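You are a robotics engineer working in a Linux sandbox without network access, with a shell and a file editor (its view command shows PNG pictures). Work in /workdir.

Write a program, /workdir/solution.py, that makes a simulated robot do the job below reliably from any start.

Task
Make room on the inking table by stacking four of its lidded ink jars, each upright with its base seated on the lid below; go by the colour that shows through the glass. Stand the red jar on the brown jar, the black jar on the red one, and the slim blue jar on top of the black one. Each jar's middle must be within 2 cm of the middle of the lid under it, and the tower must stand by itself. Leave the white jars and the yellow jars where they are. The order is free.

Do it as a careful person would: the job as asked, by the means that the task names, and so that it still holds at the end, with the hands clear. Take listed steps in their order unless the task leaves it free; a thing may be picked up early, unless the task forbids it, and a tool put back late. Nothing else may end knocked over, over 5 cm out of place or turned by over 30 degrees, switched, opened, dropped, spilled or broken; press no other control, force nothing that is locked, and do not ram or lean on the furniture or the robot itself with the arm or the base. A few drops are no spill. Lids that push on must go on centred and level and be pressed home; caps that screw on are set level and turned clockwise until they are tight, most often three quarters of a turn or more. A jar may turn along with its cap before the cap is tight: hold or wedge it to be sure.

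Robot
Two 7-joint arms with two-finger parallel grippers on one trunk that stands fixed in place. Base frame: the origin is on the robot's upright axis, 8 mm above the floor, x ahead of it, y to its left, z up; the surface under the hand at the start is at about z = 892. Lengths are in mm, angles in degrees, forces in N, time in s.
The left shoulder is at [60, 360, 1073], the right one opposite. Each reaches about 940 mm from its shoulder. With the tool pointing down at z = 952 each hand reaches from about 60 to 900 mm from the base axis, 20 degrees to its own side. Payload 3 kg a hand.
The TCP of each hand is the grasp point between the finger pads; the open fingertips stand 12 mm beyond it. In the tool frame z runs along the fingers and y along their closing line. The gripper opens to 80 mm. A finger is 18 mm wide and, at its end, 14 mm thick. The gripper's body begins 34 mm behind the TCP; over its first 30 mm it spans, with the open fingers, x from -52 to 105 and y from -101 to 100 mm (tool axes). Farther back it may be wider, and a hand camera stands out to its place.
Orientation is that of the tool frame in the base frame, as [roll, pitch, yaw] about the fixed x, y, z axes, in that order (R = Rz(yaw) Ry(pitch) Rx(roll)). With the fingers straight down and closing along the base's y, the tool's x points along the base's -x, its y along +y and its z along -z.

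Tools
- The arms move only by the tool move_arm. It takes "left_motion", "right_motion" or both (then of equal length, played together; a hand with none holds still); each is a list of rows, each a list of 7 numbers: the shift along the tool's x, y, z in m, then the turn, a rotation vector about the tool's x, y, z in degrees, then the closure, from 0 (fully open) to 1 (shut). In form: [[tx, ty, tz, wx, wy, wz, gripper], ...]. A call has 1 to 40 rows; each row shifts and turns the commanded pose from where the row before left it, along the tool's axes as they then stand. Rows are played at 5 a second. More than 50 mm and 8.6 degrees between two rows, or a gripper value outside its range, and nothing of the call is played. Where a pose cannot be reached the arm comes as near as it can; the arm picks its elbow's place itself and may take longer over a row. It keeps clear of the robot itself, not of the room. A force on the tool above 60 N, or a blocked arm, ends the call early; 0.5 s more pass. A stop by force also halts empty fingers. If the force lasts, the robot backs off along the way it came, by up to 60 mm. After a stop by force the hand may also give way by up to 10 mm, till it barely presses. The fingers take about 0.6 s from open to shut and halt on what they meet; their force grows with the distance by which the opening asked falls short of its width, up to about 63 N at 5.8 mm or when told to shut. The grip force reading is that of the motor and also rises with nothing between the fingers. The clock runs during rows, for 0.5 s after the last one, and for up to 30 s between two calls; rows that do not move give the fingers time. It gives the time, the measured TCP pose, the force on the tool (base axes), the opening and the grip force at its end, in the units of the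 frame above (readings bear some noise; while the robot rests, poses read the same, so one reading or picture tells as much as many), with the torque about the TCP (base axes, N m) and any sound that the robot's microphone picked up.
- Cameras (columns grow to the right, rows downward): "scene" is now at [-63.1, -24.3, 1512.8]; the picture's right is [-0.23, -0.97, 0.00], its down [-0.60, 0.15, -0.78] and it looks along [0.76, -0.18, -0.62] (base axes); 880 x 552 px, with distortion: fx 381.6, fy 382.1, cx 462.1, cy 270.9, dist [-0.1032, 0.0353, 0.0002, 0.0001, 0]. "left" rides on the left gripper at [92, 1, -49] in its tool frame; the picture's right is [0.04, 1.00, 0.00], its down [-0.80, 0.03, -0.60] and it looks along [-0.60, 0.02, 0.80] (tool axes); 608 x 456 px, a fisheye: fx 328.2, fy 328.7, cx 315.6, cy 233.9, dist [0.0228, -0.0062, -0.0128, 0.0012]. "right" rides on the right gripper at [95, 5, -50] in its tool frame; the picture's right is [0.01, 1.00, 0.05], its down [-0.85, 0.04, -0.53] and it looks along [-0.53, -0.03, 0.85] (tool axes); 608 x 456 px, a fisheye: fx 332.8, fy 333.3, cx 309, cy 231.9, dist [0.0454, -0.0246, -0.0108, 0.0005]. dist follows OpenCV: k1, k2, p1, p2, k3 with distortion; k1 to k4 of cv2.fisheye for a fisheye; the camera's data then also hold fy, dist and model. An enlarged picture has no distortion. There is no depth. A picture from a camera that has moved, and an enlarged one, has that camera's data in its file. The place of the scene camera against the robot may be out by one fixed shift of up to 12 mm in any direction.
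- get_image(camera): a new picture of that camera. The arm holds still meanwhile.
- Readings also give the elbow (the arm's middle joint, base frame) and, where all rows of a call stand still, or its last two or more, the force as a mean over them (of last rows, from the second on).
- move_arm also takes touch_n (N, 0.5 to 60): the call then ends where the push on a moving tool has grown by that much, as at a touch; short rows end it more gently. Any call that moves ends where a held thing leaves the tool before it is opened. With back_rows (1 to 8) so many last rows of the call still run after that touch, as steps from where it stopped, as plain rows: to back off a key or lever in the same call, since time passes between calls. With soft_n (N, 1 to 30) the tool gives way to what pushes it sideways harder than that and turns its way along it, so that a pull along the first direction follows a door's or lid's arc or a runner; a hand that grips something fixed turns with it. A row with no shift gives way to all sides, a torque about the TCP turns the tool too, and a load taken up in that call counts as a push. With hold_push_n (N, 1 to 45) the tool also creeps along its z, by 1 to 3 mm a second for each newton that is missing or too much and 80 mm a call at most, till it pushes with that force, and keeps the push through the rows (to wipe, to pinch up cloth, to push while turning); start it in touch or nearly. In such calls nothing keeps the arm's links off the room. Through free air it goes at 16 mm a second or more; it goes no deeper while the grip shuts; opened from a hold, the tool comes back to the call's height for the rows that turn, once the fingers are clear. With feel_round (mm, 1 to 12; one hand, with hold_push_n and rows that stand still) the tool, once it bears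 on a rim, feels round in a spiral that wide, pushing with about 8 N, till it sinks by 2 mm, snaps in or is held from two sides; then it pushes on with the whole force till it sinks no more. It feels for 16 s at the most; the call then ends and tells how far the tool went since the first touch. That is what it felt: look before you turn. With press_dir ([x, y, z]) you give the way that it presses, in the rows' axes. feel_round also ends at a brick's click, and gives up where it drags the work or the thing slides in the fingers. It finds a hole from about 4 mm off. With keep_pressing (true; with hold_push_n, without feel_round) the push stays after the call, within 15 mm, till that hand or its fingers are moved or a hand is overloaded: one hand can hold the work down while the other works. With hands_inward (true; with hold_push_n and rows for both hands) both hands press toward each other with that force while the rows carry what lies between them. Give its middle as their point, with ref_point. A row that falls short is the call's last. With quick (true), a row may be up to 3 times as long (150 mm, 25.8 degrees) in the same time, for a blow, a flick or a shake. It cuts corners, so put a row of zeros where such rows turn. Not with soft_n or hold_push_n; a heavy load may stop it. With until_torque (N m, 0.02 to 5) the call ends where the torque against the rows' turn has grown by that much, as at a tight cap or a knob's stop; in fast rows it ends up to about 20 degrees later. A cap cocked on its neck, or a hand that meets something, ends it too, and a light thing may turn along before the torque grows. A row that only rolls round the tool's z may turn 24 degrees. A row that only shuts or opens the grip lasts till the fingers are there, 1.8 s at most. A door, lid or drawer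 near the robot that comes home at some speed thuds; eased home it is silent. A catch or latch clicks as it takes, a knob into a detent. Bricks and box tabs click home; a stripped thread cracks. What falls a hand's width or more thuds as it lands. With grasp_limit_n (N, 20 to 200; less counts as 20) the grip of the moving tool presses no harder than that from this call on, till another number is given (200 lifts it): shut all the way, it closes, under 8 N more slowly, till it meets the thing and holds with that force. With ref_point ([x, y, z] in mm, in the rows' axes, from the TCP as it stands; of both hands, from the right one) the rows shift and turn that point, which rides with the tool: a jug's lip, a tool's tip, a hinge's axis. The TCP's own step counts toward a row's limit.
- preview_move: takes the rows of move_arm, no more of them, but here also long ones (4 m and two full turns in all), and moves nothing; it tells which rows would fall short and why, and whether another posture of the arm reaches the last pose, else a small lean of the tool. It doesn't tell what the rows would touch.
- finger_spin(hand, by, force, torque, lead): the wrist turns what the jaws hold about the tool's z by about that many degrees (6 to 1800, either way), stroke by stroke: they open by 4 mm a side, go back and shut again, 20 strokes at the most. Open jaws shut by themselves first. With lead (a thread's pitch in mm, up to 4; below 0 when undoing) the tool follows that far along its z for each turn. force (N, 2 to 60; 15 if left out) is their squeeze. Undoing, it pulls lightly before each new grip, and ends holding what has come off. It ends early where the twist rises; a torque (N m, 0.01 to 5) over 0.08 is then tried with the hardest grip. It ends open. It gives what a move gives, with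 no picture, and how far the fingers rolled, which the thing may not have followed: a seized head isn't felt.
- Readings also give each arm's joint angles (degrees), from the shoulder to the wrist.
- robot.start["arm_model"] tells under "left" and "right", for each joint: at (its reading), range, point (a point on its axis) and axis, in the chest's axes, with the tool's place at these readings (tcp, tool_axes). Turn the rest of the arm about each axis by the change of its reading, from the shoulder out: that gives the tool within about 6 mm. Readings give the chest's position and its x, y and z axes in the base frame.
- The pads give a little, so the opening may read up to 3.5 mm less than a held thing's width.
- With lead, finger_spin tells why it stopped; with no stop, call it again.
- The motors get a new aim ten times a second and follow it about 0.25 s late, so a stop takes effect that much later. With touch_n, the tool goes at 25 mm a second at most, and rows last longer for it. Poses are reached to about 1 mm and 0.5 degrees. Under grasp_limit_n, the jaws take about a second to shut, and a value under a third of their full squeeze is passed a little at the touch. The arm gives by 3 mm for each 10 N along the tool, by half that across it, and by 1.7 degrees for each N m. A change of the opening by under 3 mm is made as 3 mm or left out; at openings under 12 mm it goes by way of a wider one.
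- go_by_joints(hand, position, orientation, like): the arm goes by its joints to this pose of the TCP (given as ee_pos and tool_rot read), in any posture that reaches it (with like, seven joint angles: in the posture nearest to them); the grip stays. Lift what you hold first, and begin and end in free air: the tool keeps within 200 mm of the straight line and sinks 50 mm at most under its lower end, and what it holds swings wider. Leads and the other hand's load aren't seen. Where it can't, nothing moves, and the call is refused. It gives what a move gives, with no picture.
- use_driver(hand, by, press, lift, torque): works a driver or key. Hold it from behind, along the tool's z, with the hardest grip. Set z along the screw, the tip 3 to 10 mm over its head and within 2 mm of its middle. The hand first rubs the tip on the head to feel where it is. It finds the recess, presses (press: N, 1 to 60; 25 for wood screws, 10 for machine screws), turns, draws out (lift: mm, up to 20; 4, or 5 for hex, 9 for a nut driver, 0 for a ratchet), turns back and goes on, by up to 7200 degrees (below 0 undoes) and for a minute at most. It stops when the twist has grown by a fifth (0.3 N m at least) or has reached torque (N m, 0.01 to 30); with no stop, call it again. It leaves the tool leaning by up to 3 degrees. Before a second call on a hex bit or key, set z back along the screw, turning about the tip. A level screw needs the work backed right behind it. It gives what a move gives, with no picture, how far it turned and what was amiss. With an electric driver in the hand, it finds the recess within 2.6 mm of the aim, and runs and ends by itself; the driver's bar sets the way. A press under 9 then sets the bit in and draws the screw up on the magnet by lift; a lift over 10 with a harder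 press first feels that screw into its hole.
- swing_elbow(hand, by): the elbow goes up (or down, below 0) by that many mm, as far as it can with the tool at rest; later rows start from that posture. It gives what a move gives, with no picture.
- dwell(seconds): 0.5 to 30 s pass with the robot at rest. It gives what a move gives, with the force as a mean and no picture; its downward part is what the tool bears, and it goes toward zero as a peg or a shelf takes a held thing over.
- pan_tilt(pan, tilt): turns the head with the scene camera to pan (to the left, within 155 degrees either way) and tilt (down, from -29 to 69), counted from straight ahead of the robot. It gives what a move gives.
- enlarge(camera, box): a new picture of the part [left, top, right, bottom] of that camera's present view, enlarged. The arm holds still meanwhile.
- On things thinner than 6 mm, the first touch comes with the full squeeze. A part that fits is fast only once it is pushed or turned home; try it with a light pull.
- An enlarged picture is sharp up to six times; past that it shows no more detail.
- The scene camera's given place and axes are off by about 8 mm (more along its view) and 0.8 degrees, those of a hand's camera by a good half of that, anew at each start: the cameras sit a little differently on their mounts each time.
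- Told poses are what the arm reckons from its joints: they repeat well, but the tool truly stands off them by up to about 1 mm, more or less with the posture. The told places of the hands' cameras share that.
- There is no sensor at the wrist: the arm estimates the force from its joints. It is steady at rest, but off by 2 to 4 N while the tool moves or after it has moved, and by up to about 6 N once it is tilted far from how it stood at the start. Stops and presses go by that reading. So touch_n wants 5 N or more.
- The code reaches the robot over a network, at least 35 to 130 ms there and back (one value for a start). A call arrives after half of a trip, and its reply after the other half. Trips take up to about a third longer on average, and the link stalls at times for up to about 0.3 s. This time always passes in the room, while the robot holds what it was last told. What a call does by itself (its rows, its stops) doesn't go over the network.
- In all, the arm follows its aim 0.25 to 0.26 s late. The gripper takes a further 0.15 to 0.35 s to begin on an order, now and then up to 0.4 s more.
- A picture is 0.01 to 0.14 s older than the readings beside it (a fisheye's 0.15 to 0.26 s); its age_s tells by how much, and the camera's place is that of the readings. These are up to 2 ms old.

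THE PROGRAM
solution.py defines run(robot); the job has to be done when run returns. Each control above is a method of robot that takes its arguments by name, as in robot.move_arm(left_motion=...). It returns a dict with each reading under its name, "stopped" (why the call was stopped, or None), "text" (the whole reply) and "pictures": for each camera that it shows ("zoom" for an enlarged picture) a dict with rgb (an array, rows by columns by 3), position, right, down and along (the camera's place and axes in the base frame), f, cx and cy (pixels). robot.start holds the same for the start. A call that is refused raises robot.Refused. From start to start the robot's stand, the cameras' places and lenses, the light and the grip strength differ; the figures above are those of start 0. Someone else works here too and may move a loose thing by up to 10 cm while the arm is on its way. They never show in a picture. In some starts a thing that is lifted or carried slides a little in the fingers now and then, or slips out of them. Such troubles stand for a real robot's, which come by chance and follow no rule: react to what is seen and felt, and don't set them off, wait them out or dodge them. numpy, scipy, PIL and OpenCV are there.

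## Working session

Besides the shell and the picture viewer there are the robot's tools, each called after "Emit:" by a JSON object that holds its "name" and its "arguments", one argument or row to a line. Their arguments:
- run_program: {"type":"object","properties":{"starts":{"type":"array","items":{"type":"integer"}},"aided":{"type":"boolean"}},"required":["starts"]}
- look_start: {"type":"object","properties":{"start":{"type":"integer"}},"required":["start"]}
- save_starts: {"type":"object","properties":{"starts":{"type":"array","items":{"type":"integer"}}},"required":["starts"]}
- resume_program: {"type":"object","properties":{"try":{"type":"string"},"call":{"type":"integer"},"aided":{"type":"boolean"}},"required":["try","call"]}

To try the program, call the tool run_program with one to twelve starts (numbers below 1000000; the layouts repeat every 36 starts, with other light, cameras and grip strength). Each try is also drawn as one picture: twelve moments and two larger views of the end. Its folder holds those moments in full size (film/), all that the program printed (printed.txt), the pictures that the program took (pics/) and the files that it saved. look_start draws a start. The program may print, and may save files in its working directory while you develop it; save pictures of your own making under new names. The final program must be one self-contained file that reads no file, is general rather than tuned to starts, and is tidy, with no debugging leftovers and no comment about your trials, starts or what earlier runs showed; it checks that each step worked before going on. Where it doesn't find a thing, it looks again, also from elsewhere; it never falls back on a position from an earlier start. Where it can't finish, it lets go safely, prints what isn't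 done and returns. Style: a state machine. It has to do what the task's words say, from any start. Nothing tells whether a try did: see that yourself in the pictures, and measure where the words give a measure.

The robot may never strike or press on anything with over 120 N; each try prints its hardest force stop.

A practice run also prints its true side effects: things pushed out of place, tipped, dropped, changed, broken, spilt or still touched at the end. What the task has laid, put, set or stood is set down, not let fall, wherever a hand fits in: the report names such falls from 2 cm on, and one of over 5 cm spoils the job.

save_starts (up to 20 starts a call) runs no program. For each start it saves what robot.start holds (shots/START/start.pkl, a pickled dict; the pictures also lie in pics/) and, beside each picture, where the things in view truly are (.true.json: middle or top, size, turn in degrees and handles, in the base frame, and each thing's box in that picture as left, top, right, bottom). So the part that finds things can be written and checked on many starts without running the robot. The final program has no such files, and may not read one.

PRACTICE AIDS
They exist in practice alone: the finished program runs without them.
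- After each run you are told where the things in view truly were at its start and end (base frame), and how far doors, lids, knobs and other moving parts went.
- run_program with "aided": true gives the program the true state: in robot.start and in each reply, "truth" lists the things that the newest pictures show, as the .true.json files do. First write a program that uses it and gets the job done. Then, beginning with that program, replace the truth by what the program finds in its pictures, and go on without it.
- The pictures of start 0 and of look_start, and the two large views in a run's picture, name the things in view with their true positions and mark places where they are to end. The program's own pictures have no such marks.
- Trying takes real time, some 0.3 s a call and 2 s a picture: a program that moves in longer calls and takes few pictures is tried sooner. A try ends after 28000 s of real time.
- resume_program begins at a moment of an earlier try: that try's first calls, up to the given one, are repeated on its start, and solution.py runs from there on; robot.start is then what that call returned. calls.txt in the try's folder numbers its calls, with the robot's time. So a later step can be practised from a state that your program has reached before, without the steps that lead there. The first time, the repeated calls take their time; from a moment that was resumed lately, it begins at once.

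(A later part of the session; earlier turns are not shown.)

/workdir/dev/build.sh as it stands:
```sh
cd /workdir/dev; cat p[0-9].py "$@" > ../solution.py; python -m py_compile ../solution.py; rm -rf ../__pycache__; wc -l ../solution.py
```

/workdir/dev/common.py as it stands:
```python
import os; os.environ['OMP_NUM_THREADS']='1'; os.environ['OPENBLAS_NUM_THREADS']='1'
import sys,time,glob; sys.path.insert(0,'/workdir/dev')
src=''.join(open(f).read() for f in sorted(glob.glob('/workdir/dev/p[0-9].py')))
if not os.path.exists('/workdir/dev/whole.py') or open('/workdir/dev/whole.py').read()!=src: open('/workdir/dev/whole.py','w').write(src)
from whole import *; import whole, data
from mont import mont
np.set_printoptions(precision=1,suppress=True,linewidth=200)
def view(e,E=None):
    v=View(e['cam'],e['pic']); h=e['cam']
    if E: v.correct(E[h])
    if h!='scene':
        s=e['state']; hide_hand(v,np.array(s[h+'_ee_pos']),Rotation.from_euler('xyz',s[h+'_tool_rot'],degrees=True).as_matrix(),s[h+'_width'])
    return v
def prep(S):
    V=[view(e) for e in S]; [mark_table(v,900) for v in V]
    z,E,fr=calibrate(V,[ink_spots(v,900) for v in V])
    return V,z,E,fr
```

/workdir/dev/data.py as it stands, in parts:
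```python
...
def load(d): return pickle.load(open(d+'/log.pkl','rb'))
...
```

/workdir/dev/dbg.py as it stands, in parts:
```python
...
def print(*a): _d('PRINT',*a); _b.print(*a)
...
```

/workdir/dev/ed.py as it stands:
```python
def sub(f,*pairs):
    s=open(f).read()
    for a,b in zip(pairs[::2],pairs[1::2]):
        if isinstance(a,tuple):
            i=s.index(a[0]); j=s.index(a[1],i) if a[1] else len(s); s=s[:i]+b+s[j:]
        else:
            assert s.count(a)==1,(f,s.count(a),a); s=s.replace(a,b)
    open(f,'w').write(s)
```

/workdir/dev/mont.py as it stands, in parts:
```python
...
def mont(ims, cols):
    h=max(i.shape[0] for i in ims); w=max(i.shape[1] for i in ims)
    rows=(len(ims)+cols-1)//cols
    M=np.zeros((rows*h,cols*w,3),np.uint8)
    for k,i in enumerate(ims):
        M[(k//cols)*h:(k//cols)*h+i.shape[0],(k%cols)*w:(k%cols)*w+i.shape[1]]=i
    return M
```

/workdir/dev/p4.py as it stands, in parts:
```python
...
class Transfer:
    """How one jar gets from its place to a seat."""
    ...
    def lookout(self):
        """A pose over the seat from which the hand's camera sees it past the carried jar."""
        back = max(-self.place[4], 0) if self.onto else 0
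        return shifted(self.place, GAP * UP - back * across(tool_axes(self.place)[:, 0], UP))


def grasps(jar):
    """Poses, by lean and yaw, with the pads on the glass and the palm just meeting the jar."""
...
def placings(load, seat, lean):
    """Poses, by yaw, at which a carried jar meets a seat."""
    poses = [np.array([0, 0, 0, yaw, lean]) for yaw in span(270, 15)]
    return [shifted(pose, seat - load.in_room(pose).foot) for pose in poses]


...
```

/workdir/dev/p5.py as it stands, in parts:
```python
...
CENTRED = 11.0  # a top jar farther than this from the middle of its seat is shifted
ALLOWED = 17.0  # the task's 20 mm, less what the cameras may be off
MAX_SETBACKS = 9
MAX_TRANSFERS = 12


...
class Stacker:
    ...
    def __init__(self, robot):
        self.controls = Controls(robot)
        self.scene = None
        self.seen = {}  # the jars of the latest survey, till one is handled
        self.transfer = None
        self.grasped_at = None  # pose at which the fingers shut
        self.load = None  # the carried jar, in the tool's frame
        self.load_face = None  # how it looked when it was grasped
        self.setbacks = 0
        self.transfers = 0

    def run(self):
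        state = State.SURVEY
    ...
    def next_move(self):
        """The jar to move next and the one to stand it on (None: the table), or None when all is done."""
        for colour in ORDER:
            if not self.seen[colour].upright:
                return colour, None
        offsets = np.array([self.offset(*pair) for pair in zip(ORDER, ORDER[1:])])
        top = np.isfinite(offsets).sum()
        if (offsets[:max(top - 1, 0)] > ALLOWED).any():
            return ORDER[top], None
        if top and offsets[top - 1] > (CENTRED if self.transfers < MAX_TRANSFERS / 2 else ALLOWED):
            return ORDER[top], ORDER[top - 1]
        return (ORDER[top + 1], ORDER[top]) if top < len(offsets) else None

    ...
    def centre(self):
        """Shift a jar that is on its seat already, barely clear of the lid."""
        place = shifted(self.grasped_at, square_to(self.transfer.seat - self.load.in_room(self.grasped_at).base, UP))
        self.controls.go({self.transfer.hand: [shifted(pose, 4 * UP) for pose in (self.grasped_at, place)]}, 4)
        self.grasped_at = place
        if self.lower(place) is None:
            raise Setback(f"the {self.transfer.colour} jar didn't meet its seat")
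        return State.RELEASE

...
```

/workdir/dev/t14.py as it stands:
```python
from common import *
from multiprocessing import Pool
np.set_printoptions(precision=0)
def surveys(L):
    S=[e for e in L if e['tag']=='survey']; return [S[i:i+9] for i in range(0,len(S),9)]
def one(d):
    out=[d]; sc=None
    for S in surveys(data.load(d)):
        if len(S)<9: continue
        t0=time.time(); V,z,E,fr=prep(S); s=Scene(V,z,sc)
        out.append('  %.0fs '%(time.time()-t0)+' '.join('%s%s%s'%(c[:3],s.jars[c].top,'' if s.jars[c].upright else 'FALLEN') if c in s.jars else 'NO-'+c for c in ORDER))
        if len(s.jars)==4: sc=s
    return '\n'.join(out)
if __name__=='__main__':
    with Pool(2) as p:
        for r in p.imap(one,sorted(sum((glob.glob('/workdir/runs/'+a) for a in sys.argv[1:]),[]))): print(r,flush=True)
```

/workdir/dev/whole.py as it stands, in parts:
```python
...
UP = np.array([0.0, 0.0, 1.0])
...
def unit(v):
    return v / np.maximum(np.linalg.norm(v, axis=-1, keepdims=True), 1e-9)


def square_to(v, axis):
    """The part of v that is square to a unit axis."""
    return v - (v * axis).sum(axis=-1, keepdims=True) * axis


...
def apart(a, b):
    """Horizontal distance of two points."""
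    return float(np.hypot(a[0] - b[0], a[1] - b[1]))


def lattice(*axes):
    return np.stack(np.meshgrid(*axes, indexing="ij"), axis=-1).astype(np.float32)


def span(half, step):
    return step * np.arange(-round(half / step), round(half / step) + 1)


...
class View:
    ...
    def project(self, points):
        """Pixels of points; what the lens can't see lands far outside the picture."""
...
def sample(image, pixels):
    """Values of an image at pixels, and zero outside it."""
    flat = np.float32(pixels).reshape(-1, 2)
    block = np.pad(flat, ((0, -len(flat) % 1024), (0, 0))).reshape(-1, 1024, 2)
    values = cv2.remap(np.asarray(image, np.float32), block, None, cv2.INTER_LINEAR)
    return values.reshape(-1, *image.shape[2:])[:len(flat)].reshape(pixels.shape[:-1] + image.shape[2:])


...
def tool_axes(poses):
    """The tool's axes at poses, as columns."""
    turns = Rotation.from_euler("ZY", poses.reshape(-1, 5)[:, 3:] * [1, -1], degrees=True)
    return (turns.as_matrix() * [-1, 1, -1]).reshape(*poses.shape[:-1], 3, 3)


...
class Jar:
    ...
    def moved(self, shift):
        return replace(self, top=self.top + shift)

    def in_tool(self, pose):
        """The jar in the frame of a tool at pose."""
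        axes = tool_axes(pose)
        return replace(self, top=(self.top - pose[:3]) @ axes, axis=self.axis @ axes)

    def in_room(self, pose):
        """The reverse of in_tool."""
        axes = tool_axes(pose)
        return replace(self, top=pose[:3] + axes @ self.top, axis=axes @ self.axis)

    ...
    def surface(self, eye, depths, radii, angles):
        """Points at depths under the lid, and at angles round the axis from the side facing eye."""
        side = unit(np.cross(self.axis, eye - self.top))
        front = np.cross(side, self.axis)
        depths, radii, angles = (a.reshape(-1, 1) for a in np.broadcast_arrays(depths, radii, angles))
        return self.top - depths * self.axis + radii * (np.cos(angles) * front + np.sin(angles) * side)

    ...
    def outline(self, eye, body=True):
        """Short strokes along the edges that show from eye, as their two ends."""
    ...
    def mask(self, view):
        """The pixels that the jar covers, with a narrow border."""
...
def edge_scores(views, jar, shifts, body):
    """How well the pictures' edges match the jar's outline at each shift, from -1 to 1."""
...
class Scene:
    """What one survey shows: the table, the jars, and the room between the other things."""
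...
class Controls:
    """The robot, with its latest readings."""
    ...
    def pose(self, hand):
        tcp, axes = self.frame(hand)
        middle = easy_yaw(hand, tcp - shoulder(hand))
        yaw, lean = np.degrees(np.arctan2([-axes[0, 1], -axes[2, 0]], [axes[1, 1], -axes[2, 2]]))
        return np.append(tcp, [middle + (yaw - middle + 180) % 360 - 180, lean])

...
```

```bash
cd /workdir/dev; cat > t19.py <<'EOF'
from t14 import *
L=data.load('/workdir/runs/013_start50'); SS=surveys(L)
V,z,E,fr=prep(SS[0]); sc=Scene(V,z,None); V,z,E,fr=prep(SS[2]); sc=Scene(V,z,sc)
ims=[]
for k,sh in((40,[-5,-16,0]),(55,[0,0,0]),(70,[-6,-10,0]),(130,[2,-1,0])):
    e=L[k]; v=view(e,E); im=cv2.resize(np.uint8(e['pic']['rgb'])[...,::-1],None,fx=3,fy=3); raw=im.copy()
    for j,c in((sc.jars['red'].moved(np.array(sh)),(0,0,255)),(sc.jars['red'],(0,255,0))):
        for q in v.project(j.outline(v.position)[0]): cv2.circle(im,(int(3*q[0]+1),int(3*q[1]+1)),2,c,-1)
    c=v.project(j.top[None])[0]*3
    for i in (raw,im): ims.append(cv2.getRectSubPix(i,(400,560),(float(c[0]),float(c[1]))))
cv2.imwrite('m0.png',mont(ims[::2]+ims[1::2],4))
EOF
python t19.py
```

```text
(no output)
```

View /workdir/dev/m0.png

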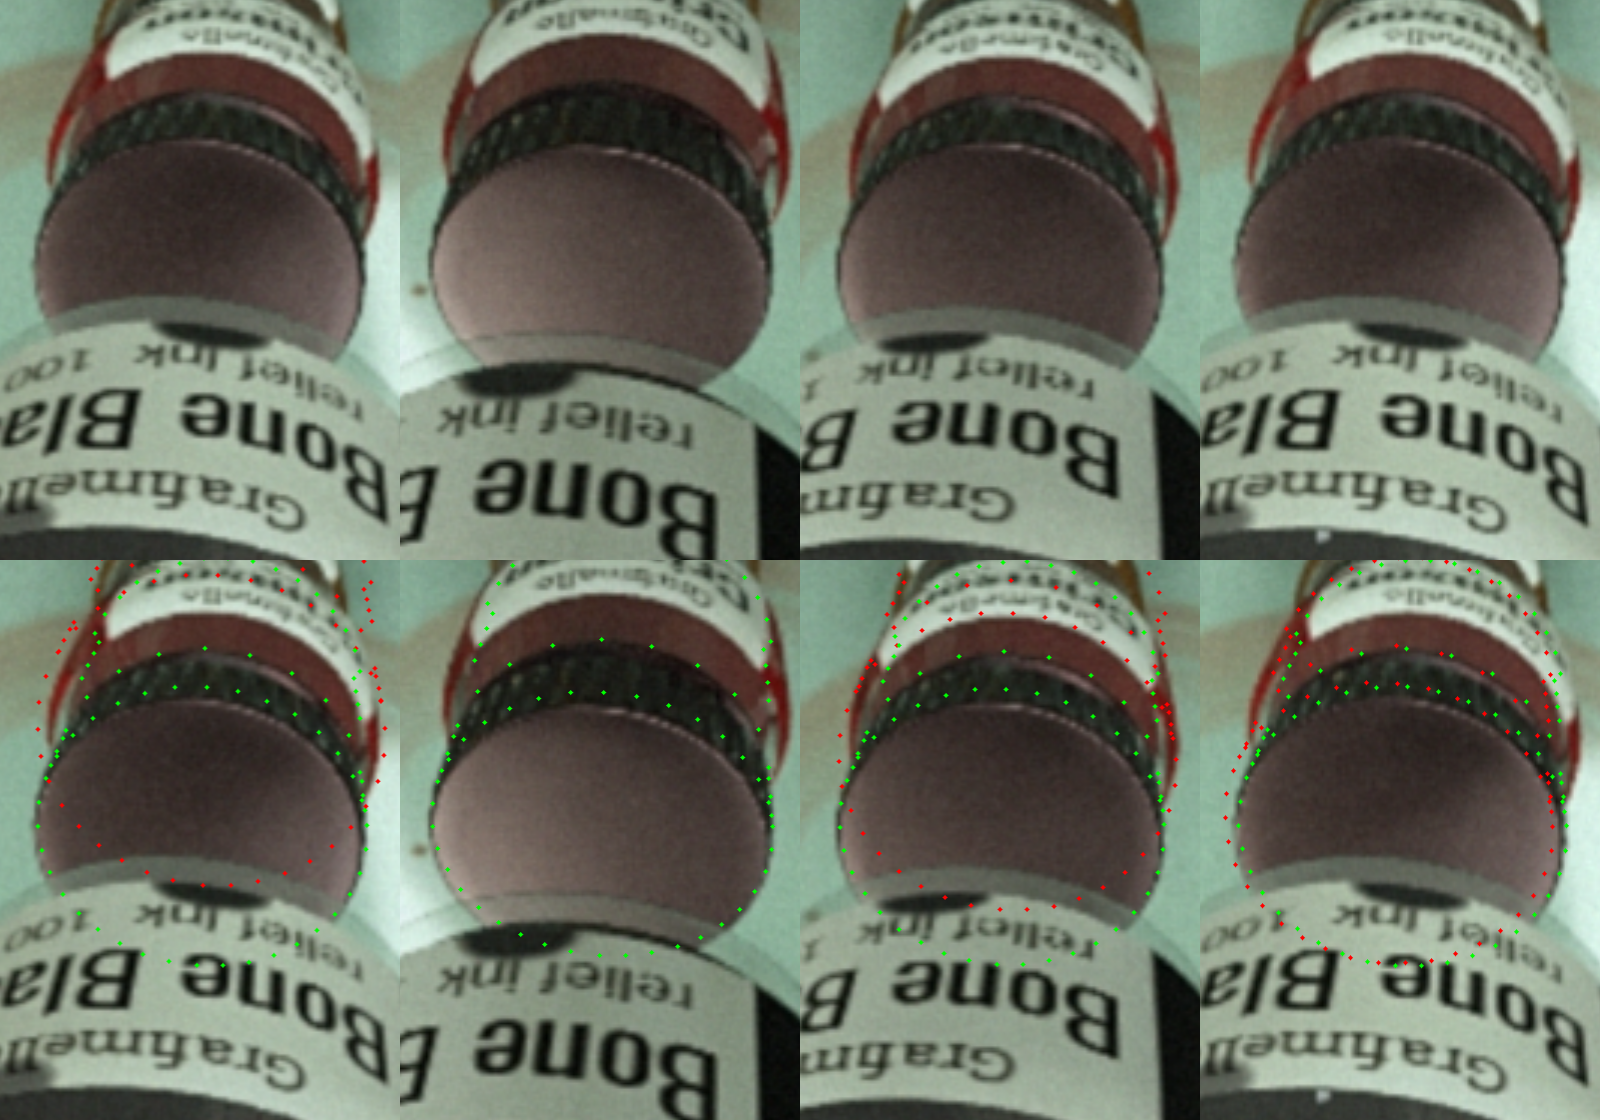

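```bash
cd /workdir/dev; cat > t20.py <<'EOF'
# cache of close-ups: (run, index, entry, E, jar, carried jar or None)
from t14 import *
import pickle
def pose_of(e):
    c=Controls.__new__(Controls); c.readings=e['state']; return c.pose(e['cam'])
def one(d):
    f='/tmp/cu_'+d.split('/')[-1]+'.pkl'
    if os.path.exists(f): return pickle.load(open(f,'rb'))
    L=data.load(d); sc=None; S=[]; out=[]; load=None
    for k,e in enumerate(L):
        if e['tag']=='survey':
            S.append(e)
            if len(S)==9:
                if k+1<len(L) and L[k+1]['tag']!='survey': V,z,E,fr=prep(S); sc=Scene(V,z,sc)
                S=[]
            continue
        p=pose_of(e)
        near=max((j for j in sc.jars.values() if apart(j.top,p)<60),key=lambda j:j.top[2],default=None)
        if near is None or not near.upright: continue
        if e['tag']=='grasp' and L[k-1]['tag']=='survey': out.append((d,k,e,E,near,None))
        elif e['tag']=='grasp': load=near.in_tool(p)
        elif e['tag']=='set_down': out.append((d,k,e,E,near,load.in_room(p)))
    pickle.dump(out,open(f,'wb')); return out
def closeups(pats):
    with Pool(2) as p: return sum(p.map(one,sorted(sum((glob.glob('/workdir/runs/'+a) for a in pats),[]))),[])
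if __name__=='__main__': print(len(closeups(['007*','008*','012*','013*'])))
EOF
python t20.py
cat > t21.py <<'EOF'
from t20 import *
np.set_printoptions(precision=2)
C=closeups(['007*','008*','012*','013*'])
R=44
sh=lattice(span(R,1),span(R,1),[0]).reshape(-1,3)
out=[]
for d,k,e,E,j,load in C:
    v=view(e,E)
    if load is not None: v.open&=~load.mask(v)
    s=np.max([edge_scores([v],replace(j,lid=j.lid+a),sh,True) for a in span(1,.5)],0)
    pts=j.surface(v.position,0,j.lid*np.array([[.3],[.5],[.65],[.75],[.85]]),np.arange(0,6.28,.2))
    px=v.project(pts+sh[:,None]); o=sample(v.open,px)
    b=(sample(np.linalg.norm(v.edges,axis=2),px)*o).sum(1)/np.maximum(o.sum(1),1)
    ray=unit(j.top+sh-v.position); miss=np.linalg.norm(square_to(sh,ray),axis=1)
    out.append((d[14:],k,load is not None,s,b,miss))
pickle.dump((sh,out),open('/tmp/t21.pkl','wb'))
EOF
python t21.py; cat > t22.py <<'EOF'
import pickle,numpy as np
np.set_printoptions(precision=2,suppress=True,linewidth=200)
sh,out=pickle.load(open('/tmp/t21.pkl','rb'))
for kind in (False,True):
  for w in (0,1,2,3,4):
    A=np.array([[(s-w*b)[m<=4].max(),(s-w*b)[(m>7)&(abs(sh).max(1)<=16)].max(),(s-w*b)[m>16].max(),b[m<=4][s[m<=4].argmax()]] for d,k,l,s,b,m in out if l==kind])
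    q=lambda a:np.percentile(a,[0,5,50,95,100])
    print(kind,w,len(A),'true',q(A[:,0]),'margin',q(A[:,0]-A[:,1]),'far',q(A[:,2]),'b',q(A[:,3]))
EOF
python t22.py
```

```text
129
False 0 68 true [0.42 0.49 0.55 0.62 0.65] margin [0.19 0.21 0.34 0.44 0.46] far [0.11 0.12 0.16 0.18 0.21] b [0.03 0.04 0.1  0.2  0.25]
False 1 68 true [0.33 0.35 0.44 0.55 0.57] margin [0.27 0.31 0.41 0.52 0.56] far [-0.01 -0.01  0.05  0.11  0.14] b [0.03 0.04 0.1  0.2  0.25]
False 2 68 true [0.08 0.18 0.33 0.5  0.52] margin [0.31 0.35 0.48 0.6  0.65] far [-0.1  -0.06  0.02  0.07  0.13] b [0.03 0.04 0.1  0.2  0.25]
False 3 68 true [-0.17 -0.    0.23  0.46  0.48] margin [0.33 0.38 0.52 0.68 0.71] far [-0.16 -0.11 -0.01  0.05  0.12] b [0.03 0.04 0.1  0.2  0.25]
False 4 68 true [-0.41 -0.2   0.13  0.43  0.43] margin [0.33 0.4  0.56 0.75 0.78] far [-0.23 -0.16 -0.04  0.04  0.11] b [0.03 0.04 0.1  0.2  0.25]
True 0 61 true [0.45 0.47 0.53 0.63 0.64] margin [-0.09 -0.03  0.13  0.28  0.35] far [0.18 0.22 0.29 0.41 0.48] b [0.   0.09 0.19 0.31 0.4 ]
True 1 61 true [0.14 0.22 0.35 0.48 0.56] margin [-0.04  0.01  0.13  0.35  0.44] far [0.08 0.09 0.24 0.29 0.48] b [0.   0.09 0.19 0.31 0.4 ]
True 2 61 true [-0.21 -0.02  0.17  0.37  0.53] margin [-0.35 -0.18  0.07  0.38  0.5 ] far [0.08 0.09 0.24 0.29 0.48] b [0.   0.09 0.19 0.31 0.4 ]
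True 3 61 true [-0.59 -0.28  0.    0.27  0.53] margin [-0.69 -0.41 -0.05  0.39  0.56] far [0.08 0.09 0.24 0.29 0.48] b [0.   0.09 0.19 0.31 0.4 ]
True 4 61 true [-0.97 -0.52 -0.15  0.18  0.53] margin [-1.   -0.64 -0.13  0.41  0.62] far [0.08 0.09 0.24 0.29 0.48] b [0.   0.09 0.19 0.31 0.4 ]
```

```bash
cd /workdir/dev; cat > e1.py <<'EOF'
from ed import sub
sub('p4.py','''        """A pose over the seat from which the hand's camera sees it past the carried jar."""
        back = max(-self.place[4], 0) if self.onto else 0''',
'''        """A pose near the seat from which the hand's camera sees the whole lid past the carried jar."""
        back = max(34 - self.place[4], 0) if self.onto else 0''')
sub('p5.py','(CENTRED if self.transfers < MAX_TRANSFERS / 2 else ALLOWED)','(CENTRED if self.centrings < MAX_CENTRINGS else ALLOWED)',
'MAX_TRANSFERS = 12\n','MAX_TRANSFERS = 14\nMAX_CENTRINGS = 4\n',
'        self.transfers = 0\n','        self.transfers = 0\n        self.centrings = 0\n',
'''barely clear of the lid."""
''','''barely clear of the lid."""
        self.centrings += 1
''')
EOF
python e1.py; cat > t23.py <<'EOF'
from t14 import *
# how far past the lid's far edge the camera sees, by lean
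for name,lid,h in(('red',25,60.5),('black',25,65),('blue',21.5,75.5)):
    j=Jar(np.array([0,0,h]),UP,lid,h); o=[]
    for pick in grasps(j)[::2,18]:
        load=j.in_tool(pick); place=placings(load,np.zeros(3),pick[4])[18]; p=Transfer('a','b',np.zeros(3),'left',pick,place).lookout
        eye=p[:3]+tool_axes(p)@[93,0,-50]; c=load.in_room(p); e=c.base+[-c.radius,0,0]
        o.append((int(pick[4]),int((eye+(e-eye)*eye[2]/(eye[2]-e[2]))[0]-25)))
    print(name,o)
import traceback,copy
S=surveys(data.load('/workdir/runs/008_start4'))[0]
for which in ([0],[0,2,4,6],range(9)):
  for val in (0,128):
    S2=copy.deepcopy(S)
    for k in which: S2[k]['pic']['rgb']=np.full_like(S2[k]['pic']['rgb'],val)
    try:
        V,z,E,fr=prep(S2); print(which,z,fr,list(Scene(V,z,None).jars) if fr>.55 else '')
    except Exception as x: print(which,traceback.format_exc()[-400:])
EOF
python t23.py; sh build.sh dbg.py
```

```text
red [(-45, 24), (-35, 20), (-25, 15), (-15, 12), (-5, 11), (5, 13), (15, 16), (25, 29), (35, 72), (45, 380)]
black [(-45, 24), (-35, 19), (-25, 15), (-15, 11), (-5, 10), (5, 10), (15, 13), (25, 22), (35, 52), (45, 203)]
blue [(-45, 29), (-35, 24), (-25, 20), (-15, 16), (-5, 13), (5, 12), (15, 12), (25, 18), (35, 37), (45, 117)]
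[0] 902.7378696698464 0.92578125 ['red', 'blue', 'black', 'brown']
[0] 902.7378696698464 0.92578125 ['red', 'blue', 'black', 'brown']
[0, 2, 4, 6] 901.9873395518996 0.7878787878787878 []
[0, 2, 4, 6] 901.9873395518996 0.7878787878787878 []
range(0, 9) 900.0 0.0 
range(0, 9) 900.0 0.0 
1197 ../solution.py
```

Emit:
{"name": "run_program", "arguments": {
  "starts": [51,52,54,55,86,73,74,75,77,79],
  "aided": true
}}

```text
start 51: the program ran to its end; ended at 217 s after 128 calls; force stops 0; side effects: none; picture: runs/014_start51/film.png
truly, at the start (base frame, mm): ink jar middle [615.0, -7.0, 932.0], turned 13.0 degrees; ink jar middle [620.0, -150.0, 932.0], turned -3.0 degrees; ink jar middle [781.0, -73.0, 934.0], turned -19.0 degrees; ink jar middle [736.0, 82.0, 939.0], turned -2.0 degrees; water spray bottle trigger middle [830.0, -338.0, 1083.0], turned to -0.0 degrees (shut 0.0, open 20.0); lid middle [571.0, -316.0, 968.0], turned 7.0 degrees; lid middle [637.0, -363.0, 963.0], turned -27.0 degrees; lid middle [620.0, -150.0, 958.0], turned -3.0 degrees; ink jar middle [571.0, -316.0, 937.0], turned 7.0 degrees; lid middle [736.0, 82.0, 973.0], turned -2.0 degrees; ink jar middle [637.0, -363.0, 934.0], turned -27.0 degrees; alcohol can middle [790.0, 275.0, 998.0], turned -159.0 degrees; lid middle [615.0, -7.0, 958.0], turned 13.0 degrees; water spray bottle middle [859.0, -328.0, 1015.0], turned 20.0 degrees; lid middle [781.0, -73.0, 963.0], turned -19.0 degrees; lid middle [801.0, 483.0, 1132.0], turned -11.0 degrees
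truly, at the end (base frame, mm): ink jar middle [619.0, -150.0, 993.0], turned -6.0 degrees; ink jar middle [620.0, -150.0, 932.0], turned -3.0 degrees; ink jar middle [616.0, -151.0, 1057.0], turned -45.0 degrees; ink jar middle [614.0, -150.0, 1129.0], turned -2.0 degrees; lid middle [614.0, -150.0, 1162.0], turned -2.0 degrees; lid middle [571.0, -316.0, 968.0], turned 7.0 degrees; lid middle [616.0, -151.0, 1086.0], turned -45.0 degrees; lid middle [637.0, -363.0, 963.0], turned -27.0 degrees; lid middle [563.0, -547.0, 948.0], turned 20.0 degrees; ink jar middle [571.0, -316.0, 937.0], turned 7.0 degrees; lid middle [619.0, -150.0, 1019.0], turned -6.0 degrees; lid middle [801.0, 483.0, 1132.0], turned -11.0 degrees
truly, parts that move: water spray bottle trigger turns from 0 (shut) to 20 (open) degrees: -0 at the start, -0 to -0 on the way, -0 at the end
Done: the red jar stands on the brown one, 0 mm off its middle.
Done: the black jar stands on the red one, 4 mm off its middle.
Done: the blue jar stands on the black one, 1 mm off its middle.

start 52: the program ran to its end; ended at 325 s after 194 calls; force stops 0; side effects: none; picture: runs/014_start52/film.png
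truly, at the start (base frame, mm): ink jar middle [652.0, 47.0, 936.0], turned -7.0 degrees; ink jar middle [672.0, -111.0, 936.0], turned -10.0 degrees; ink jar middle [829.0, -12.0, 938.0], turned 13.0 degrees; ink jar middle [778.0, 125.0, 943.0], turned 8.0 degrees; soft ground bottle middle [542.0, 212.0, 977.0], turned 18.0 degrees; lid middle [778.0, 125.0, 977.0], turned 8.0 degrees; lid middle [652.0, 47.0, 962.0], turned -7.0 degrees; lid middle [654.0, -278.0, 972.0], turned 15.0 degrees; foil roll middle [896.0, 186.0, 967.0], turned -74.0 degrees; lid middle [765.0, 535.0, 1119.0], turned -29.0 degrees; ink jar middle [654.0, -278.0, 941.0], turned 15.0 degrees; lid middle [726.0, -315.0, 967.0], turned -19.0 degrees; lid middle [672.0, -111.0, 962.0], turned -10.0 degrees; lid middle [829.0, -12.0, 967.0], turned 13.0 degrees; drawing ink bottle middle [765.0, 535.0, 1015.0], turned -29.0 degrees; ink jar middle [726.0, -315.0, 938.0], turned -19.0 degrees
truly, at the end (base frame, mm): ink jar middle [670.0, -110.0, 997.0], turned -6.0 degrees; ink jar middle [672.0, -111.0, 936.0], turned -10.0 degrees; ink jar middle [670.0, -110.0, 1061.0], turned 17.0 degrees; ink jar middle [670.0, -109.0, 1133.0], turned -20.0 degrees; lid middle [670.0, -109.0, 1166.0], turned -20.0 degrees; soft ground bottle middle [542.0, 212.0, 977.0], turned 18.0 degrees; lid middle [765.0, 535.0, 1119.0], turned -29.0 degrees; lid middle [654.0, -278.0, 972.0], turned 15.0 degrees
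truly, parts that move: water spray bottle trigger turns from 0 (shut) to 20 (open) degrees: -0 at the start, -0 to -0 on the way, -0 at the end
CARRY: the black jar has slipped
CARRY: the blue jar has slipped
Done: the red jar stands on the brown one, 1 mm off its middle.
Done: the black jar stands on the red one, 1 mm off its middle.
Done: the blue jar stands on the black one, 3 mm off its middle.

start 54: the program ran to its end; ended at 340 s after 195 calls; force stops 0; side effects: none; picture: runs/014_start54/film.png
truly, at the start (base frame, mm): ink jar middle [636.0, -33.0, 932.0], turned -15.0 degrees; ink jar middle [653.0, -186.0, 932.0], turned 4.0 degrees; ink jar middle [808.0, -84.0, 934.0], turned 14.0 degrees; ink jar middle [767.0, 47.0, 939.0], turned 11.0 degrees; lid middle [612.0, -341.0, 968.0], turned 11.0 degrees; lid middle [774.0, 485.0, 1137.0], turned 51.0 degrees; lid middle [653.0, -186.0, 958.0], turned 4.0 degrees; ink jar middle [612.0, -341.0, 937.0], turned 11.0 degrees; foil roll middle [588.0, 133.0, 963.0], turned -107.0 degrees; lid middle [681.0, -383.0, 963.0], turned -23.0 degrees; ink jar middle [681.0, -383.0, 934.0], turned -23.0 degrees; drawing ink bottle middle [774.0, 485.0, 1022.0], turned 51.0 degrees; lid middle [636.0, -33.0, 958.0], turned -15.0 degrees; lid middle [767.0, 47.0, 973.0], turned 11.0 degrees; water spray bottle trigger middle [858.0, -371.0, 1083.0], turned to -0.0 degrees (shut 0.0, open 20.0); lid middle [619.0, -571.0, 948.0], turned 24.0 degrees
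truly, at the end (base frame, mm): ink jar middle [652.0, -186.0, 993.0], turned -44.0 degrees; ink jar middle [653.0, -186.0, 932.0], turned 4.0 degrees; ink jar middle [652.0, -187.0, 1057.0], turned -157.0 degrees; ink jar middle [650.0, -186.0, 1129.0], turned 11.0 degrees; lid middle [650.0, -186.0, 1162.0], turned 11.0 degrees; lid middle [652.0, -187.0, 1086.0], turned -157.0 degrees; lid middle [612.0, -341.0, 968.0], turned 11.0 degrees; lid middle [774.0, 485.0, 1137.0], turned 51.0 degrees; lid middle [652.0, -186.0, 1019.0], turned -44.0 degrees; ink jar middle [612.0, -341.0, 937.0], turned 11.0 degrees
truly, parts that move: water spray bottle trigger turns from 0 (shut) to 20 (open) degrees: -0 at the start, -0 to -0 on the way, -0 at the end
CARRY: the black jar has slipped
Done: the red jar stands on the brown one, 2 mm off its middle.
Done: the black jar stands on the red one, 2 mm off its middle.
Done: the blue jar stands on the black one, 3 mm off its middle.

start 55: the program ran to its end; ended at 437 s after 257 calls; force stops 0; side effects: caddy jar tipped; caddy jar was dropped, not set down; picture: runs/014_start55/film.png
truly, at the start (base frame, mm): ink jar middle [649.0, 85.0, 928.0], turned 13.0 degrees; ink jar middle [676.0, -77.0, 928.0], turned -6.0 degrees; ink jar middle [811.0, 39.0, 930.0], turned -13.0 degrees; ink jar middle [766.0, 168.0, 935.0], turned 12.0 degrees; lid middle [655.0, -244.0, 964.0], turned 18.0 degrees; lid middle [676.0, -77.0, 954.0], turned -6.0 degrees; ink jar middle [655.0, -244.0, 933.0], turned 18.0 degrees; lid middle [649.0, 85.0, 954.0], turned 13.0 degrees; lid middle [728.0, -279.0, 959.0], turned -17.0 degrees; lid middle [766.0, 168.0, 969.0], turned 12.0 degrees; ink jar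 middle [728.0, -279.0, 930.0], turned -17.0 degrees; lid middle [719.0, 585.0, 1124.0], turned -40.0 degrees; lid middle [811.0, 39.0, 959.0], turned -13.0 degrees; drawing ink bottle middle [719.0, 585.0, 1014.0], turned -40.0 degrees; lid middle [688.0, -472.0, 944.0], turned 30.0 degrees
truly, at the end (base frame, mm): ink jar middle [677.0, -77.0, 989.0], turned 13.0 degrees; ink jar middle [676.0, -77.0, 928.0], turned -6.0 degrees; ink jar middle [678.0, -77.0, 1053.0], turned -14.0 degrees; ink jar middle [742.0, 136.0, 925.0], turned -9.0 degrees; lid middle [719.0, 585.0, 1124.0], turned -40.0 degrees
truly, parts that move: water spray bottle trigger turns from 0 (shut) to 20 (open) degrees: -0 at the start, -0 to -0 on the way, -0 at the end
CARRY: the blue jar has slipped
CARRY: the left hand fell short of its goal (stopped in row 4 (left hand): the held thing left the tool; the commanded pose is now the measured one)
PLAN: there is no clear way to move the blue jar
PLAN: there is no clear way to move the blue jar
PLAN: there is no clear way to move the blue jar
PLAN: there is no clear way to move the blue jar
PLAN: there is no clear way to move the blue jar
PLAN: there is no clear way to move the blue jar
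PLAN: there is no clear way to move the blue jar
Done: the red jar stands on the brown one, 3 mm off its middle.
Done: the black jar stands on the red one, 1 mm off its middle.
Not done: the blue jar wasn't seen standing centred on the black one.

start 86: the program ran to its end; ended at 217 s after 128 calls; force stops 0; side effects: none; picture: runs/014_start86/film.png
truly, at the start (base frame, mm): ink jar middle [607.0, 2.0, 920.0], turned -12.0 degrees; ink jar middle [616.0, -168.0, 920.0], turned -23.0 degrees; ink jar middle [765.0, -74.0, 923.0], turned -9.0 degrees; ink jar middle [721.0, 70.0, 928.0], turned 4.0 degrees; lid middle [591.0, -332.0, 956.0], turned 12.0 degrees; foil roll middle [555.0, 218.0, 951.0], turned 108.0 degrees; lid middle [616.0, -168.0, 946.0], turned -23.0 degrees; ink jar middle [591.0, -332.0, 925.0], turned 12.0 degrees; lid middle [660.0, -373.0, 951.0], turned -22.0 degrees; lid middle [746.0, 496.0, 1103.0], turned 37.0 degrees; lid middle [721.0, 70.0, 961.0], turned 4.0 degrees; ink jar middle [660.0, -373.0, 923.0], turned -22.0 degrees; lid middle [607.0, 2.0, 946.0], turned -12.0 degrees; water spray bottle trigger middle [838.0, -347.0, 1072.0], turned to -0.0 degrees (shut 0.0, open 20.0); drawing ink bottle middle [746.0, 496.0, 999.0], turned 37.0 degrees; lid middle [765.0, -74.0, 951.0], turned -9.0 degrees
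truly, at the end (base frame, mm): ink jar middle [615.0, -168.0, 982.0], turned -28.0 degrees; ink jar middle [616.0, -168.0, 920.0], turned -23.0 degrees; ink jar middle [614.0, -168.0, 1046.0], turned -9.0 degrees; ink jar middle [615.0, -168.0, 1117.0], turned 4.0 degrees; lid middle [615.0, -168.0, 1151.0], turned 4.0 degrees; lid middle [614.0, -168.0, 1074.0], turned -9.0 degrees; lid middle [591.0, -332.0, 956.0], turned 12.0 degrees; lid middle [746.0, 496.0, 1103.0], turned 37.0 degrees; foil roll middle [555.0, 218.0, 951.0], turned 108.0 degrees; lid middle [615.0, -168.0, 1008.0], turned -28.0 degrees; lid middle [660.0, -373.0, 951.0], turned -22.0 degrees
truly, parts that move: water spray bottle trigger turns from 0 (shut) to 20 (open) degrees: -0 at the start, -0 to -0 on the way, -0 at the end
Done: the red jar stands on the brown one, 0 mm off its middle.
Done: the black jar stands on the red one, 1 mm off its middle.
Done: the blue jar stands on the black one, 1 mm off its middle.

start 73: the program ran to its end; ended at 205 s after 128 calls; force stops 0; side effects: none; picture: runs/014_start73/film.png
truly, at the start (base frame, mm): ink jar middle [614.0, -36.0, 926.0], turned 6.0 degrees; ink jar middle [594.0, -187.0, 926.0], turned 0.0 degrees; ink jar middle [762.0, -108.0, 928.0], turned -6.0 degrees; ink jar middle [718.0, 31.0, 933.0], turned 4.0 degrees; polish bottle middle [759.0, 218.0, 962.0], turned -66.0 degrees; lid middle [718.0, 31.0, 967.0], turned 4.0 degrees; lid middle [565.0, -346.0, 962.0], turned 8.0 degrees; lid middle [614.0, -36.0, 952.0], turned 6.0 degrees; lid middle [788.0, 455.0, 1129.0], turned -9.0 degrees; lid middle [594.0, -187.0, 952.0], turned 0.0 degrees; ink jar middle [565.0, -346.0,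 931.0], turned 8.0 degrees; lid middle [631.0, -392.0, 957.0], turned -26.0 degrees; drawing ink bottle middle [788.0, 455.0, 1015.0], turned -9.0 degrees; ink jar middle [631.0, -392.0, 928.0], turned -26.0 degrees; lid middle [762.0, -108.0, 957.0], turned -6.0 degrees; water spray bottle trigger middle [802.0, -328.0, 1077.0], turned to -0.0 degrees (shut 0.0, open 20.0)
truly, at the end (base frame, mm): ink jar middle [595.0, -187.0, 987.0], turned 6.0 degrees; ink jar middle [594.0, -187.0, 926.0], turned 0.0 degrees; ink jar middle [596.0, -186.0, 1051.0], turned -6.0 degrees; ink jar middle [595.0, -186.0, 1123.0], turned 4.0 degrees; lid middle [595.0, -186.0, 1156.0], turned 4.0 degrees; lid middle [596.0, -186.0, 1080.0], turned -6.0 degrees; lid middle [565.0, -346.0, 962.0], turned 8.0 degrees; lid middle [595.0, -187.0, 1013.0], turned 6.0 degrees; lid middle [631.0, -392.0, 957.0], turned -26.0 degrees; ink jar middle [565.0, -346.0, 931.0], turned 8.0 degrees; lid middle [788.0, 455.0, 1129.0], turned -9.0 degrees; lid middle [559.0, -576.0, 942.0], turned 21.0 degrees
truly, parts that move: water spray bottle trigger turns from 0 (shut) to 20 (open) degrees: -0 at the start, -0 to -0 on the way, -0 at the end
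Done: the red jar stands on the brown one, 2 mm off its middle.
Done: the black jar stands on the red one, 2 mm off its middle.
Done: the blue jar stands on the black one, 1 mm off its middle.

start 74: the program ran to its end; ended at 272 s after 169 calls; force stops 0; side effects: table jar4 tipped; picture: runs/014_start74/film.png
truly, at the start (base frame, mm): ink jar middle [661.0, 42.0, 920.0], turned 11.0 degrees; ink jar middle [683.0, -127.0, 920.0], turned -18.0 degrees; ink jar middle [815.0, 12.0, 923.0], turned 26.0 degrees; ink jar middle [763.0, 123.0, 928.0], turned 18.0 degrees; tarlatan roll middle [590.0, 259.0, 1041.0], turned -89.0 degrees; lid middle [671.0, -275.0, 956.0], turned 19.0 degrees; lid middle [683.0, -127.0, 946.0], turned -18.0 degrees; lid middle [661.0, 42.0, 946.0], turned 11.0 degrees; ink jar middle [671.0, -275.0, 925.0], turned 19.0 degrees; lid middle [745.0, -308.0, 951.0], turned -15.0 degrees; lid middle [763.0, 123.0, 961.0], turned 18.0 degrees; ink jar middle [745.0, -308.0, 923.0], turned -15.0 degrees; lid middle [814.0, 12.0, 951.0], turned 26.0 degrees
truly, at the end (base frame, mm): ink jar middle [611.0, -55.0, 921.0], turned -22.0 degrees; ink jar middle [683.0, -127.0, 920.0], turned -18.0 degrees; ink jar middle [815.0, 12.0, 923.0], turned 26.0 degrees; ink jar middle [763.0, 123.0, 928.0], turned 18.0 degrees; tarlatan roll middle [590.0, 259.0, 1041.0], turned -89.0 degrees; lid middle [720.0, 560.0, 1104.0], turned 39.0 degrees
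truly, parts that move: water spray bottle trigger turns from 0 (shut) to 20 (open) degrees: -0 at the start, -0 to -0 on the way, -0 at the end
CARRY: the right hand fell short of its goal (stopped in row 4 (right hand): the held thing left the tool; the commanded pose is now the measured one)
PLAN: there is no clear way to move the red jar
PLAN: there is no clear way to move the red jar
PLAN: there is no clear way to move the red jar
PLAN: there is no clear way to move the red jar
PLAN: there is no clear way to move the red jar
PLAN: there is no clear way to move the red jar
PLAN: there is no clear way to move the red jar
PLAN: there is no clear way to move the red jar
Not done: the red jar wasn't seen standing centred on the brown one.
Not done: the black jar wasn't seen standing centred on the red one.
Not done: the blue jar wasn't seen standing centred on the black one.

start 75: the program ran to its end; ended at 199 s after 128 calls; force stops 0; side effects: none; picture: runs/014_start75/film.png
truly, at the start (base frame, mm): ink jar middle [661.0, -28.0, 936.0], turned 8.0 degrees; ink jar middle [666.0, -176.0, 936.0], turned -10.0 degrees; ink jar middle [819.0, -105.0, 939.0], turned -17.0 degrees; ink jar middle [775.0, 33.0, 944.0], turned 0.0 degrees; lid middle [623.0, -348.0, 972.0], turned 10.0 degrees; lid middle [666.0, -176.0, 962.0], turned -10.0 degrees; lid middle [661.0, -28.0, 962.0], turned 8.0 degrees; ink jar middle [623.0, -348.0, 941.0], turned 10.0 degrees; lid middle [775.0, 33.0, 977.0], turned 0.0 degrees; lid middle [820.0, 467.0, 1148.0], turned 38.0 degrees; lid middle [691.0, -391.0, 967.0], turned -24.0 degrees; ink jar middle [691.0, -391.0, 939.0], turned -24.0 degrees; drawing ink bottle middle [820.0, 467.0, 1030.0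], turned 38.0 degrees
truly, at the end (base frame, mm): ink jar middle [665.0, -176.0, 998.0], turned -22.0 degrees; ink jar middle [666.0, -176.0, 936.0], turned -10.0 degrees; ink jar middle [665.0, -176.0, 1061.0], turned -47.0 degrees; ink jar middle [665.0, -176.0, 1133.0], turned 0.0 degrees; lid middle [665.0, -176.0, 1166.0], turned 0.0 degrees; lid middle [623.0, -348.0, 972.0], turned 10.0 degrees; lid middle [665.0, -176.0, 1090.0], turned -47.0 degrees; ink jar middle [623.0, -348.0, 941.0], turned 10.0 degrees
truly, parts that move: water spray bottle trigger turns from 0 (shut) to 20 (open) degrees: -0 at the start, -0 to -0 on the way, -0 at the end
Done: the red jar stands on the brown one, 0 mm off its middle.
Done: the black jar stands on the red one, 1 mm off its middle.
Done: the blue jar stands on the black one, 0 mm off its middle.

start 77: the program ran to its end; ended at 212 s after 128 calls; force stops 0; side effects: none; picture: runs/014_start77/film.png
truly, at the start (base frame, mm): ink jar middle [646.0, -103.0, 929.0], turned 8.0 degrees; ink jar middle [660.0, -265.0, 929.0], turned -8.0 degrees; ink jar middle [830.0, -167.0, 931.0], turned -3.0 degrees; ink jar middle [775.0, -33.0, 936.0], turned -8.0 degrees; hard ground bottle middle [621.0, 90.0, 970.0], turned -44.0 degrees; lid middle [610.0, -415.0, 965.0], turned 6.0 degrees; lid middle [660.0, -265.0, 955.0], turned -8.0 degrees; ink jar middle [610.0, -415.0, 934.0], turned 6.0 degrees; lid middle [646.0, -103.0, 955.0], turned 8.0 degrees; lid middle [675.0, -463.0, 960.0], turned -28.0 degrees; lid middle [775.0, -33.0, 970.0], turned -8.0 degrees; ink jar middle [675.0, -463.0, 931.0], turned -28.0 degrees; lid middle [846.0, 392.0, 1127.0], turned 41.0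 degrees; lid middle [830.0, -167.0, 960.0], turned -3.0 degrees
truly, at the end (base frame, mm): ink jar middle [660.0, -265.0, 990.0], turned -22.0 degrees; ink jar middle [660.0, -265.0, 929.0], turned -8.0 degrees; ink jar middle [661.0, -264.0, 1054.0], turned -18.0 degrees; ink jar middle [660.0, -264.0, 1126.0], turned -8.0 degrees; lid middle [660.0, -264.0, 1159.0], turned -8.0 degrees; lid middle [661.0, -264.0, 1083.0], turned -18.0 degrees; lid middle [610.0, -415.0, 965.0], turned 6.0 degrees; lid middle [660.0, -265.0, 1016.0], turned -22.0 degrees; ink jar middle [610.0, -415.0, 934.0], turned 6.0 degrees
truly, parts that move: water spray bottle trigger turns from 0 (shut) to 20 (open) degrees: -0 at the start, -0 to -0 on the way, -0 at the end
Done: the red jar stands on the brown one, 1 mm off its middle.
Done: the black jar stands on the red one, 0 mm off its middle.
Done: the blue jar stands on the black one, 1 mm off its middle.

start 79: the program ran to its end; ended at 210 s after 128 calls; force stops 0; side effects: none; picture: runs/014_start79/film.png
truly, at the start (base frame, mm): ink jar middle [590.0, -99.0, 928.0], turned -12.0 degrees; ink jar middle [615.0, -248.0, 928.0], turned -18.0 degrees; ink jar middle [750.0, -167.0, 930.0], turned -23.0 degrees; ink jar middle [720.0, -30.0, 935.0], turned -1.0 degrees; lid middle [555.0, -406.0, 964.0], turned 6.0 degrees; foil roll middle [604.0, 52.0, 959.0], turned -96.0 degrees; ink jar middle [555.0, -406.0, 933.0], turned 6.0 degrees; lid middle [590.0, -99.0, 954.0], turned -12.0 degrees; lid middle [615.0, -248.0, 954.0], turned -18.0 degrees; lid middle [720.0, -30.0, 969.0], turned -1.0 degrees; lid middle [620.0, -454.0, 959.0], turned -28.0 degrees; ink jar middle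 [620.0, -454.0, 930.0], turned -28.0 degrees; lid middle [750.0, -167.0, 959.0], turned -23.0 degrees; lid middle [794.0, 391.0, 1129.0], turned 32.0 degrees; lid middle [543.0, -636.0, 944.0], turned 19.0 degrees; water spray bottle trigger middle [802.0, -449.0, 1079.0], turned to -0.0 degrees (shut 0.0, open 20.0)
truly, at the end (base frame, mm): ink jar middle [615.0, -248.0, 989.0], turned -42.0 degrees; ink jar middle [615.0, -248.0, 928.0], turned -18.0 degrees; ink jar middle [615.0, -248.0, 1053.0], turned -23.0 degrees; ink jar middle [615.0, -248.0, 1125.0], turned -1.0 degrees; lid middle [615.0, -248.0, 1158.0], turned -1.0 degrees; lid middle [615.0, -248.0, 1082.0], turned -23.0 degrees; lid middle [555.0, -406.0, 964.0], turned 6.0 degrees; lid middle [615.0, -248.0, 1015.0], turned -42.0 degrees; ink jar middle [555.0, -406.0, 933.0], turned 6.0 degrees; lid middle [620.0, -454.0, 959.0], turned -28.0 degrees; lid middle [794.0, 391.0, 1129.0], turned 32.0 degrees; lid middle [615.0, -248.0, 954.0], turned -18.0 degrees
truly, parts that move: water spray bottle trigger turns from 0 (shut) to 20 (open) degrees: -0 at the start, -0 to -0 on the way, -0 at the end
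Done: the red jar stands on the brown one, 2 mm off its middle.
Done: the black jar stands on the red one, 1 mm off its middle.
Done: the blue jar stands on the black one, 1 mm off its middle.
```

```bash
cd /workdir/runs; for s in 55 74 52 54; do echo == $s; grep -B7 "held thing left the tool; the comman $" 014_start$s/dbg.txt | grep -v "^STATE" | sed 's/elb \[[^]]*\]//; s/\.0,/,/g' | cut -c1-170; done; for s in 55 74 54; do grep -A2 "fallen_jars" 014_start$s/dbg.txt | grep -v STATE | sed 's/array//g' | cut -c1-250 | head -8; done
```

```text
== 55
   fit 0.62 [ 2. -1.  0.]
   confirm -> [0.4 0.1 0. ]
    172.2 left 36 [766.3 168.3 945.6 -44.9  15. ] F [0.3, 0.2, 0.0] w 79.8 0.2  stopped in row 30 (left hand): the force on the tool changed by as muc 
    173.4 left 3 [765.2 168.9 947.9 -44.9  15. ] F [0.4, -0.2, -0.2] w 79.8 0.0   
    175.2 left 4 [765.2 168.9 947.9 -44.9  15. ] F [0, -0.1, 0.0] w 51.3 50.0   
   pic 40 left [([677, -77, 989.0], 0), ([676, -77, 928.0], 0), ([678, -77, 1053.0], 0), ([766, 168, 935.0], 0)]
    176.7 left 5 [ 765.8  169.4 1003.3  -44.9   14.8] F [-0.4, 0.9, -0.4] w 4.9 0.0  stopped in row 4 (left hand): the held thing left the tool; the comman 
--
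    227.1 left 3 [764.  164.8 947.5 -45.   14.8] F [-0.3, -0.1, -0.6] w 79.8 0.0   
    229.1 left 4 [764.1 164.7 947.4 -45.   14.8] F [0.2, 0, -0.6] w 51.7 50.4   
   pic 51 left [([677, -77, 989.0], 0), ([676, -77, 928.0], 0), ([678, -77, 1053.0], 0), ([764, 165, 935.0], 0)]
    230.8 left 5 [ 764.1  165.5 1002.1  -45.    14.8] F [0.6, 0.4, -3.1] w 51.7 50.2   
   pic 52 left [([677, -77, 989.0], 0), ([676, -77, 928.0], 0), ([678, -77, 1053.0], 0), ([764, 166, 990.0], 0)]
   slide [0. 0. 0.] like 0.70 0.70
    232.5 left 29 [ 764.3  166.2 1063.1  -44.8   14.7] F [1.1, 1.8, 0.8] w 0.0 38.2  stopped in row 4 (left hand): the held thing left the tool; the comman 
== 74
== 52
== 54
   fallen_jars -> {'blue': [736.1  97.8 923.5] [-1.6 -9.9  0. ] r21.5 h75.4}
   plan_transfer -> (Transfer(colour='blue', onto=None, seat=([596. ,  16. , 899.2]), hand='right', pick=([742.8, 140.2, 923.5,  81. ,  20. ]), place=([596. ,   6. , 937.8,  90. , -52. ])), np.float64(1000.1400318235953))
--
   fallen_jars -> {'blue': [735.1  97.8 924.8] [-1.6 -9.9  0. ] r21.5 h75.4}
   plan_transfer -> (Transfer(colour='blue', onto=None, seat=([700. ,  48. , 899.5]), hand='left', pick=([741.8, 140.2, 924.8,  81. ,  15. ]), place=([697.4,  38.3, 938.1,  75. , -57. ])), np.float64(1000.0755022394984))
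--
   fallen_jars -> {'blue': [736.1  97.8 924. ] [-1.6 -9.9  0. ] r21.5 h75.4}
   plan_transfer -> (Transfer(colour='blue', onto=None, seat=([596. ,  16. , 898.6]), hand='right', pick=([742.8, 140.2, 924. ,  81. ,  20. ]), place=([596. ,   6. , 937.3,  90. , -52. ])), np.float64(1000.10895704133))
   fallen_jars -> {'red': [600.2 -85.2 922.5] [-3.6 -9.3  0. ] r25.5 h60.4}
   plan_transfer -> (Transfer(colour='red', onto=None, seat=([620. , -24. , 892.6]), hand='right', pick=([615.6, -45.1, 922.5,  69. ,  15. ]), place=([625.4, -24. , 918.4, 180. , -57. ])), np.float64(1.8377423332328717))
--
   fallen_jars -> {'red': [599.2 -85.2 921.1] [-3.6 -9.3  0. ] r25.5 h60.4}
   plan_transfer -> (Transfer(colour='red', onto=None, seat=([620. , -24. , 892.2]), hand='right', pick=([614.6, -45.1, 921.1,  69. ,  15. ]), place=([625.4, -24. , 918. , 180. , -57. ])), np.float64(2.059899610037388))
--
   fallen_jars -> {'red': [599.2 -85.2 922.2] [-3.6 -9.3  0. ] r25.5 h60.4}
   plan_transfer -> (Transfer(colour='red', onto=None, seat=([612. , -24. , 892.3]), hand='right', pick=([614.6, -45.1, 922.2,  69. ,  15. ]), place=([617.4, -24. , 918.1, 180. , -57. ])), np.float64(1.7875985587381555))
   fallen_jars -> {'black': [753.3 -66.2 933.4] [-9.3  3.6  0. ] r25.5 h65.8}
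   plan_transfer -> (Transfer(colour='black', onto=None, seat=([596. , -80. , 904.3]), hand='right', pick=([793.4, -81.6, 933.4, -21. ,  15. ]), place=([602.8, -81.8, 935.2, 165. , -57. ])), np.float64(0.1972870544834667))
```

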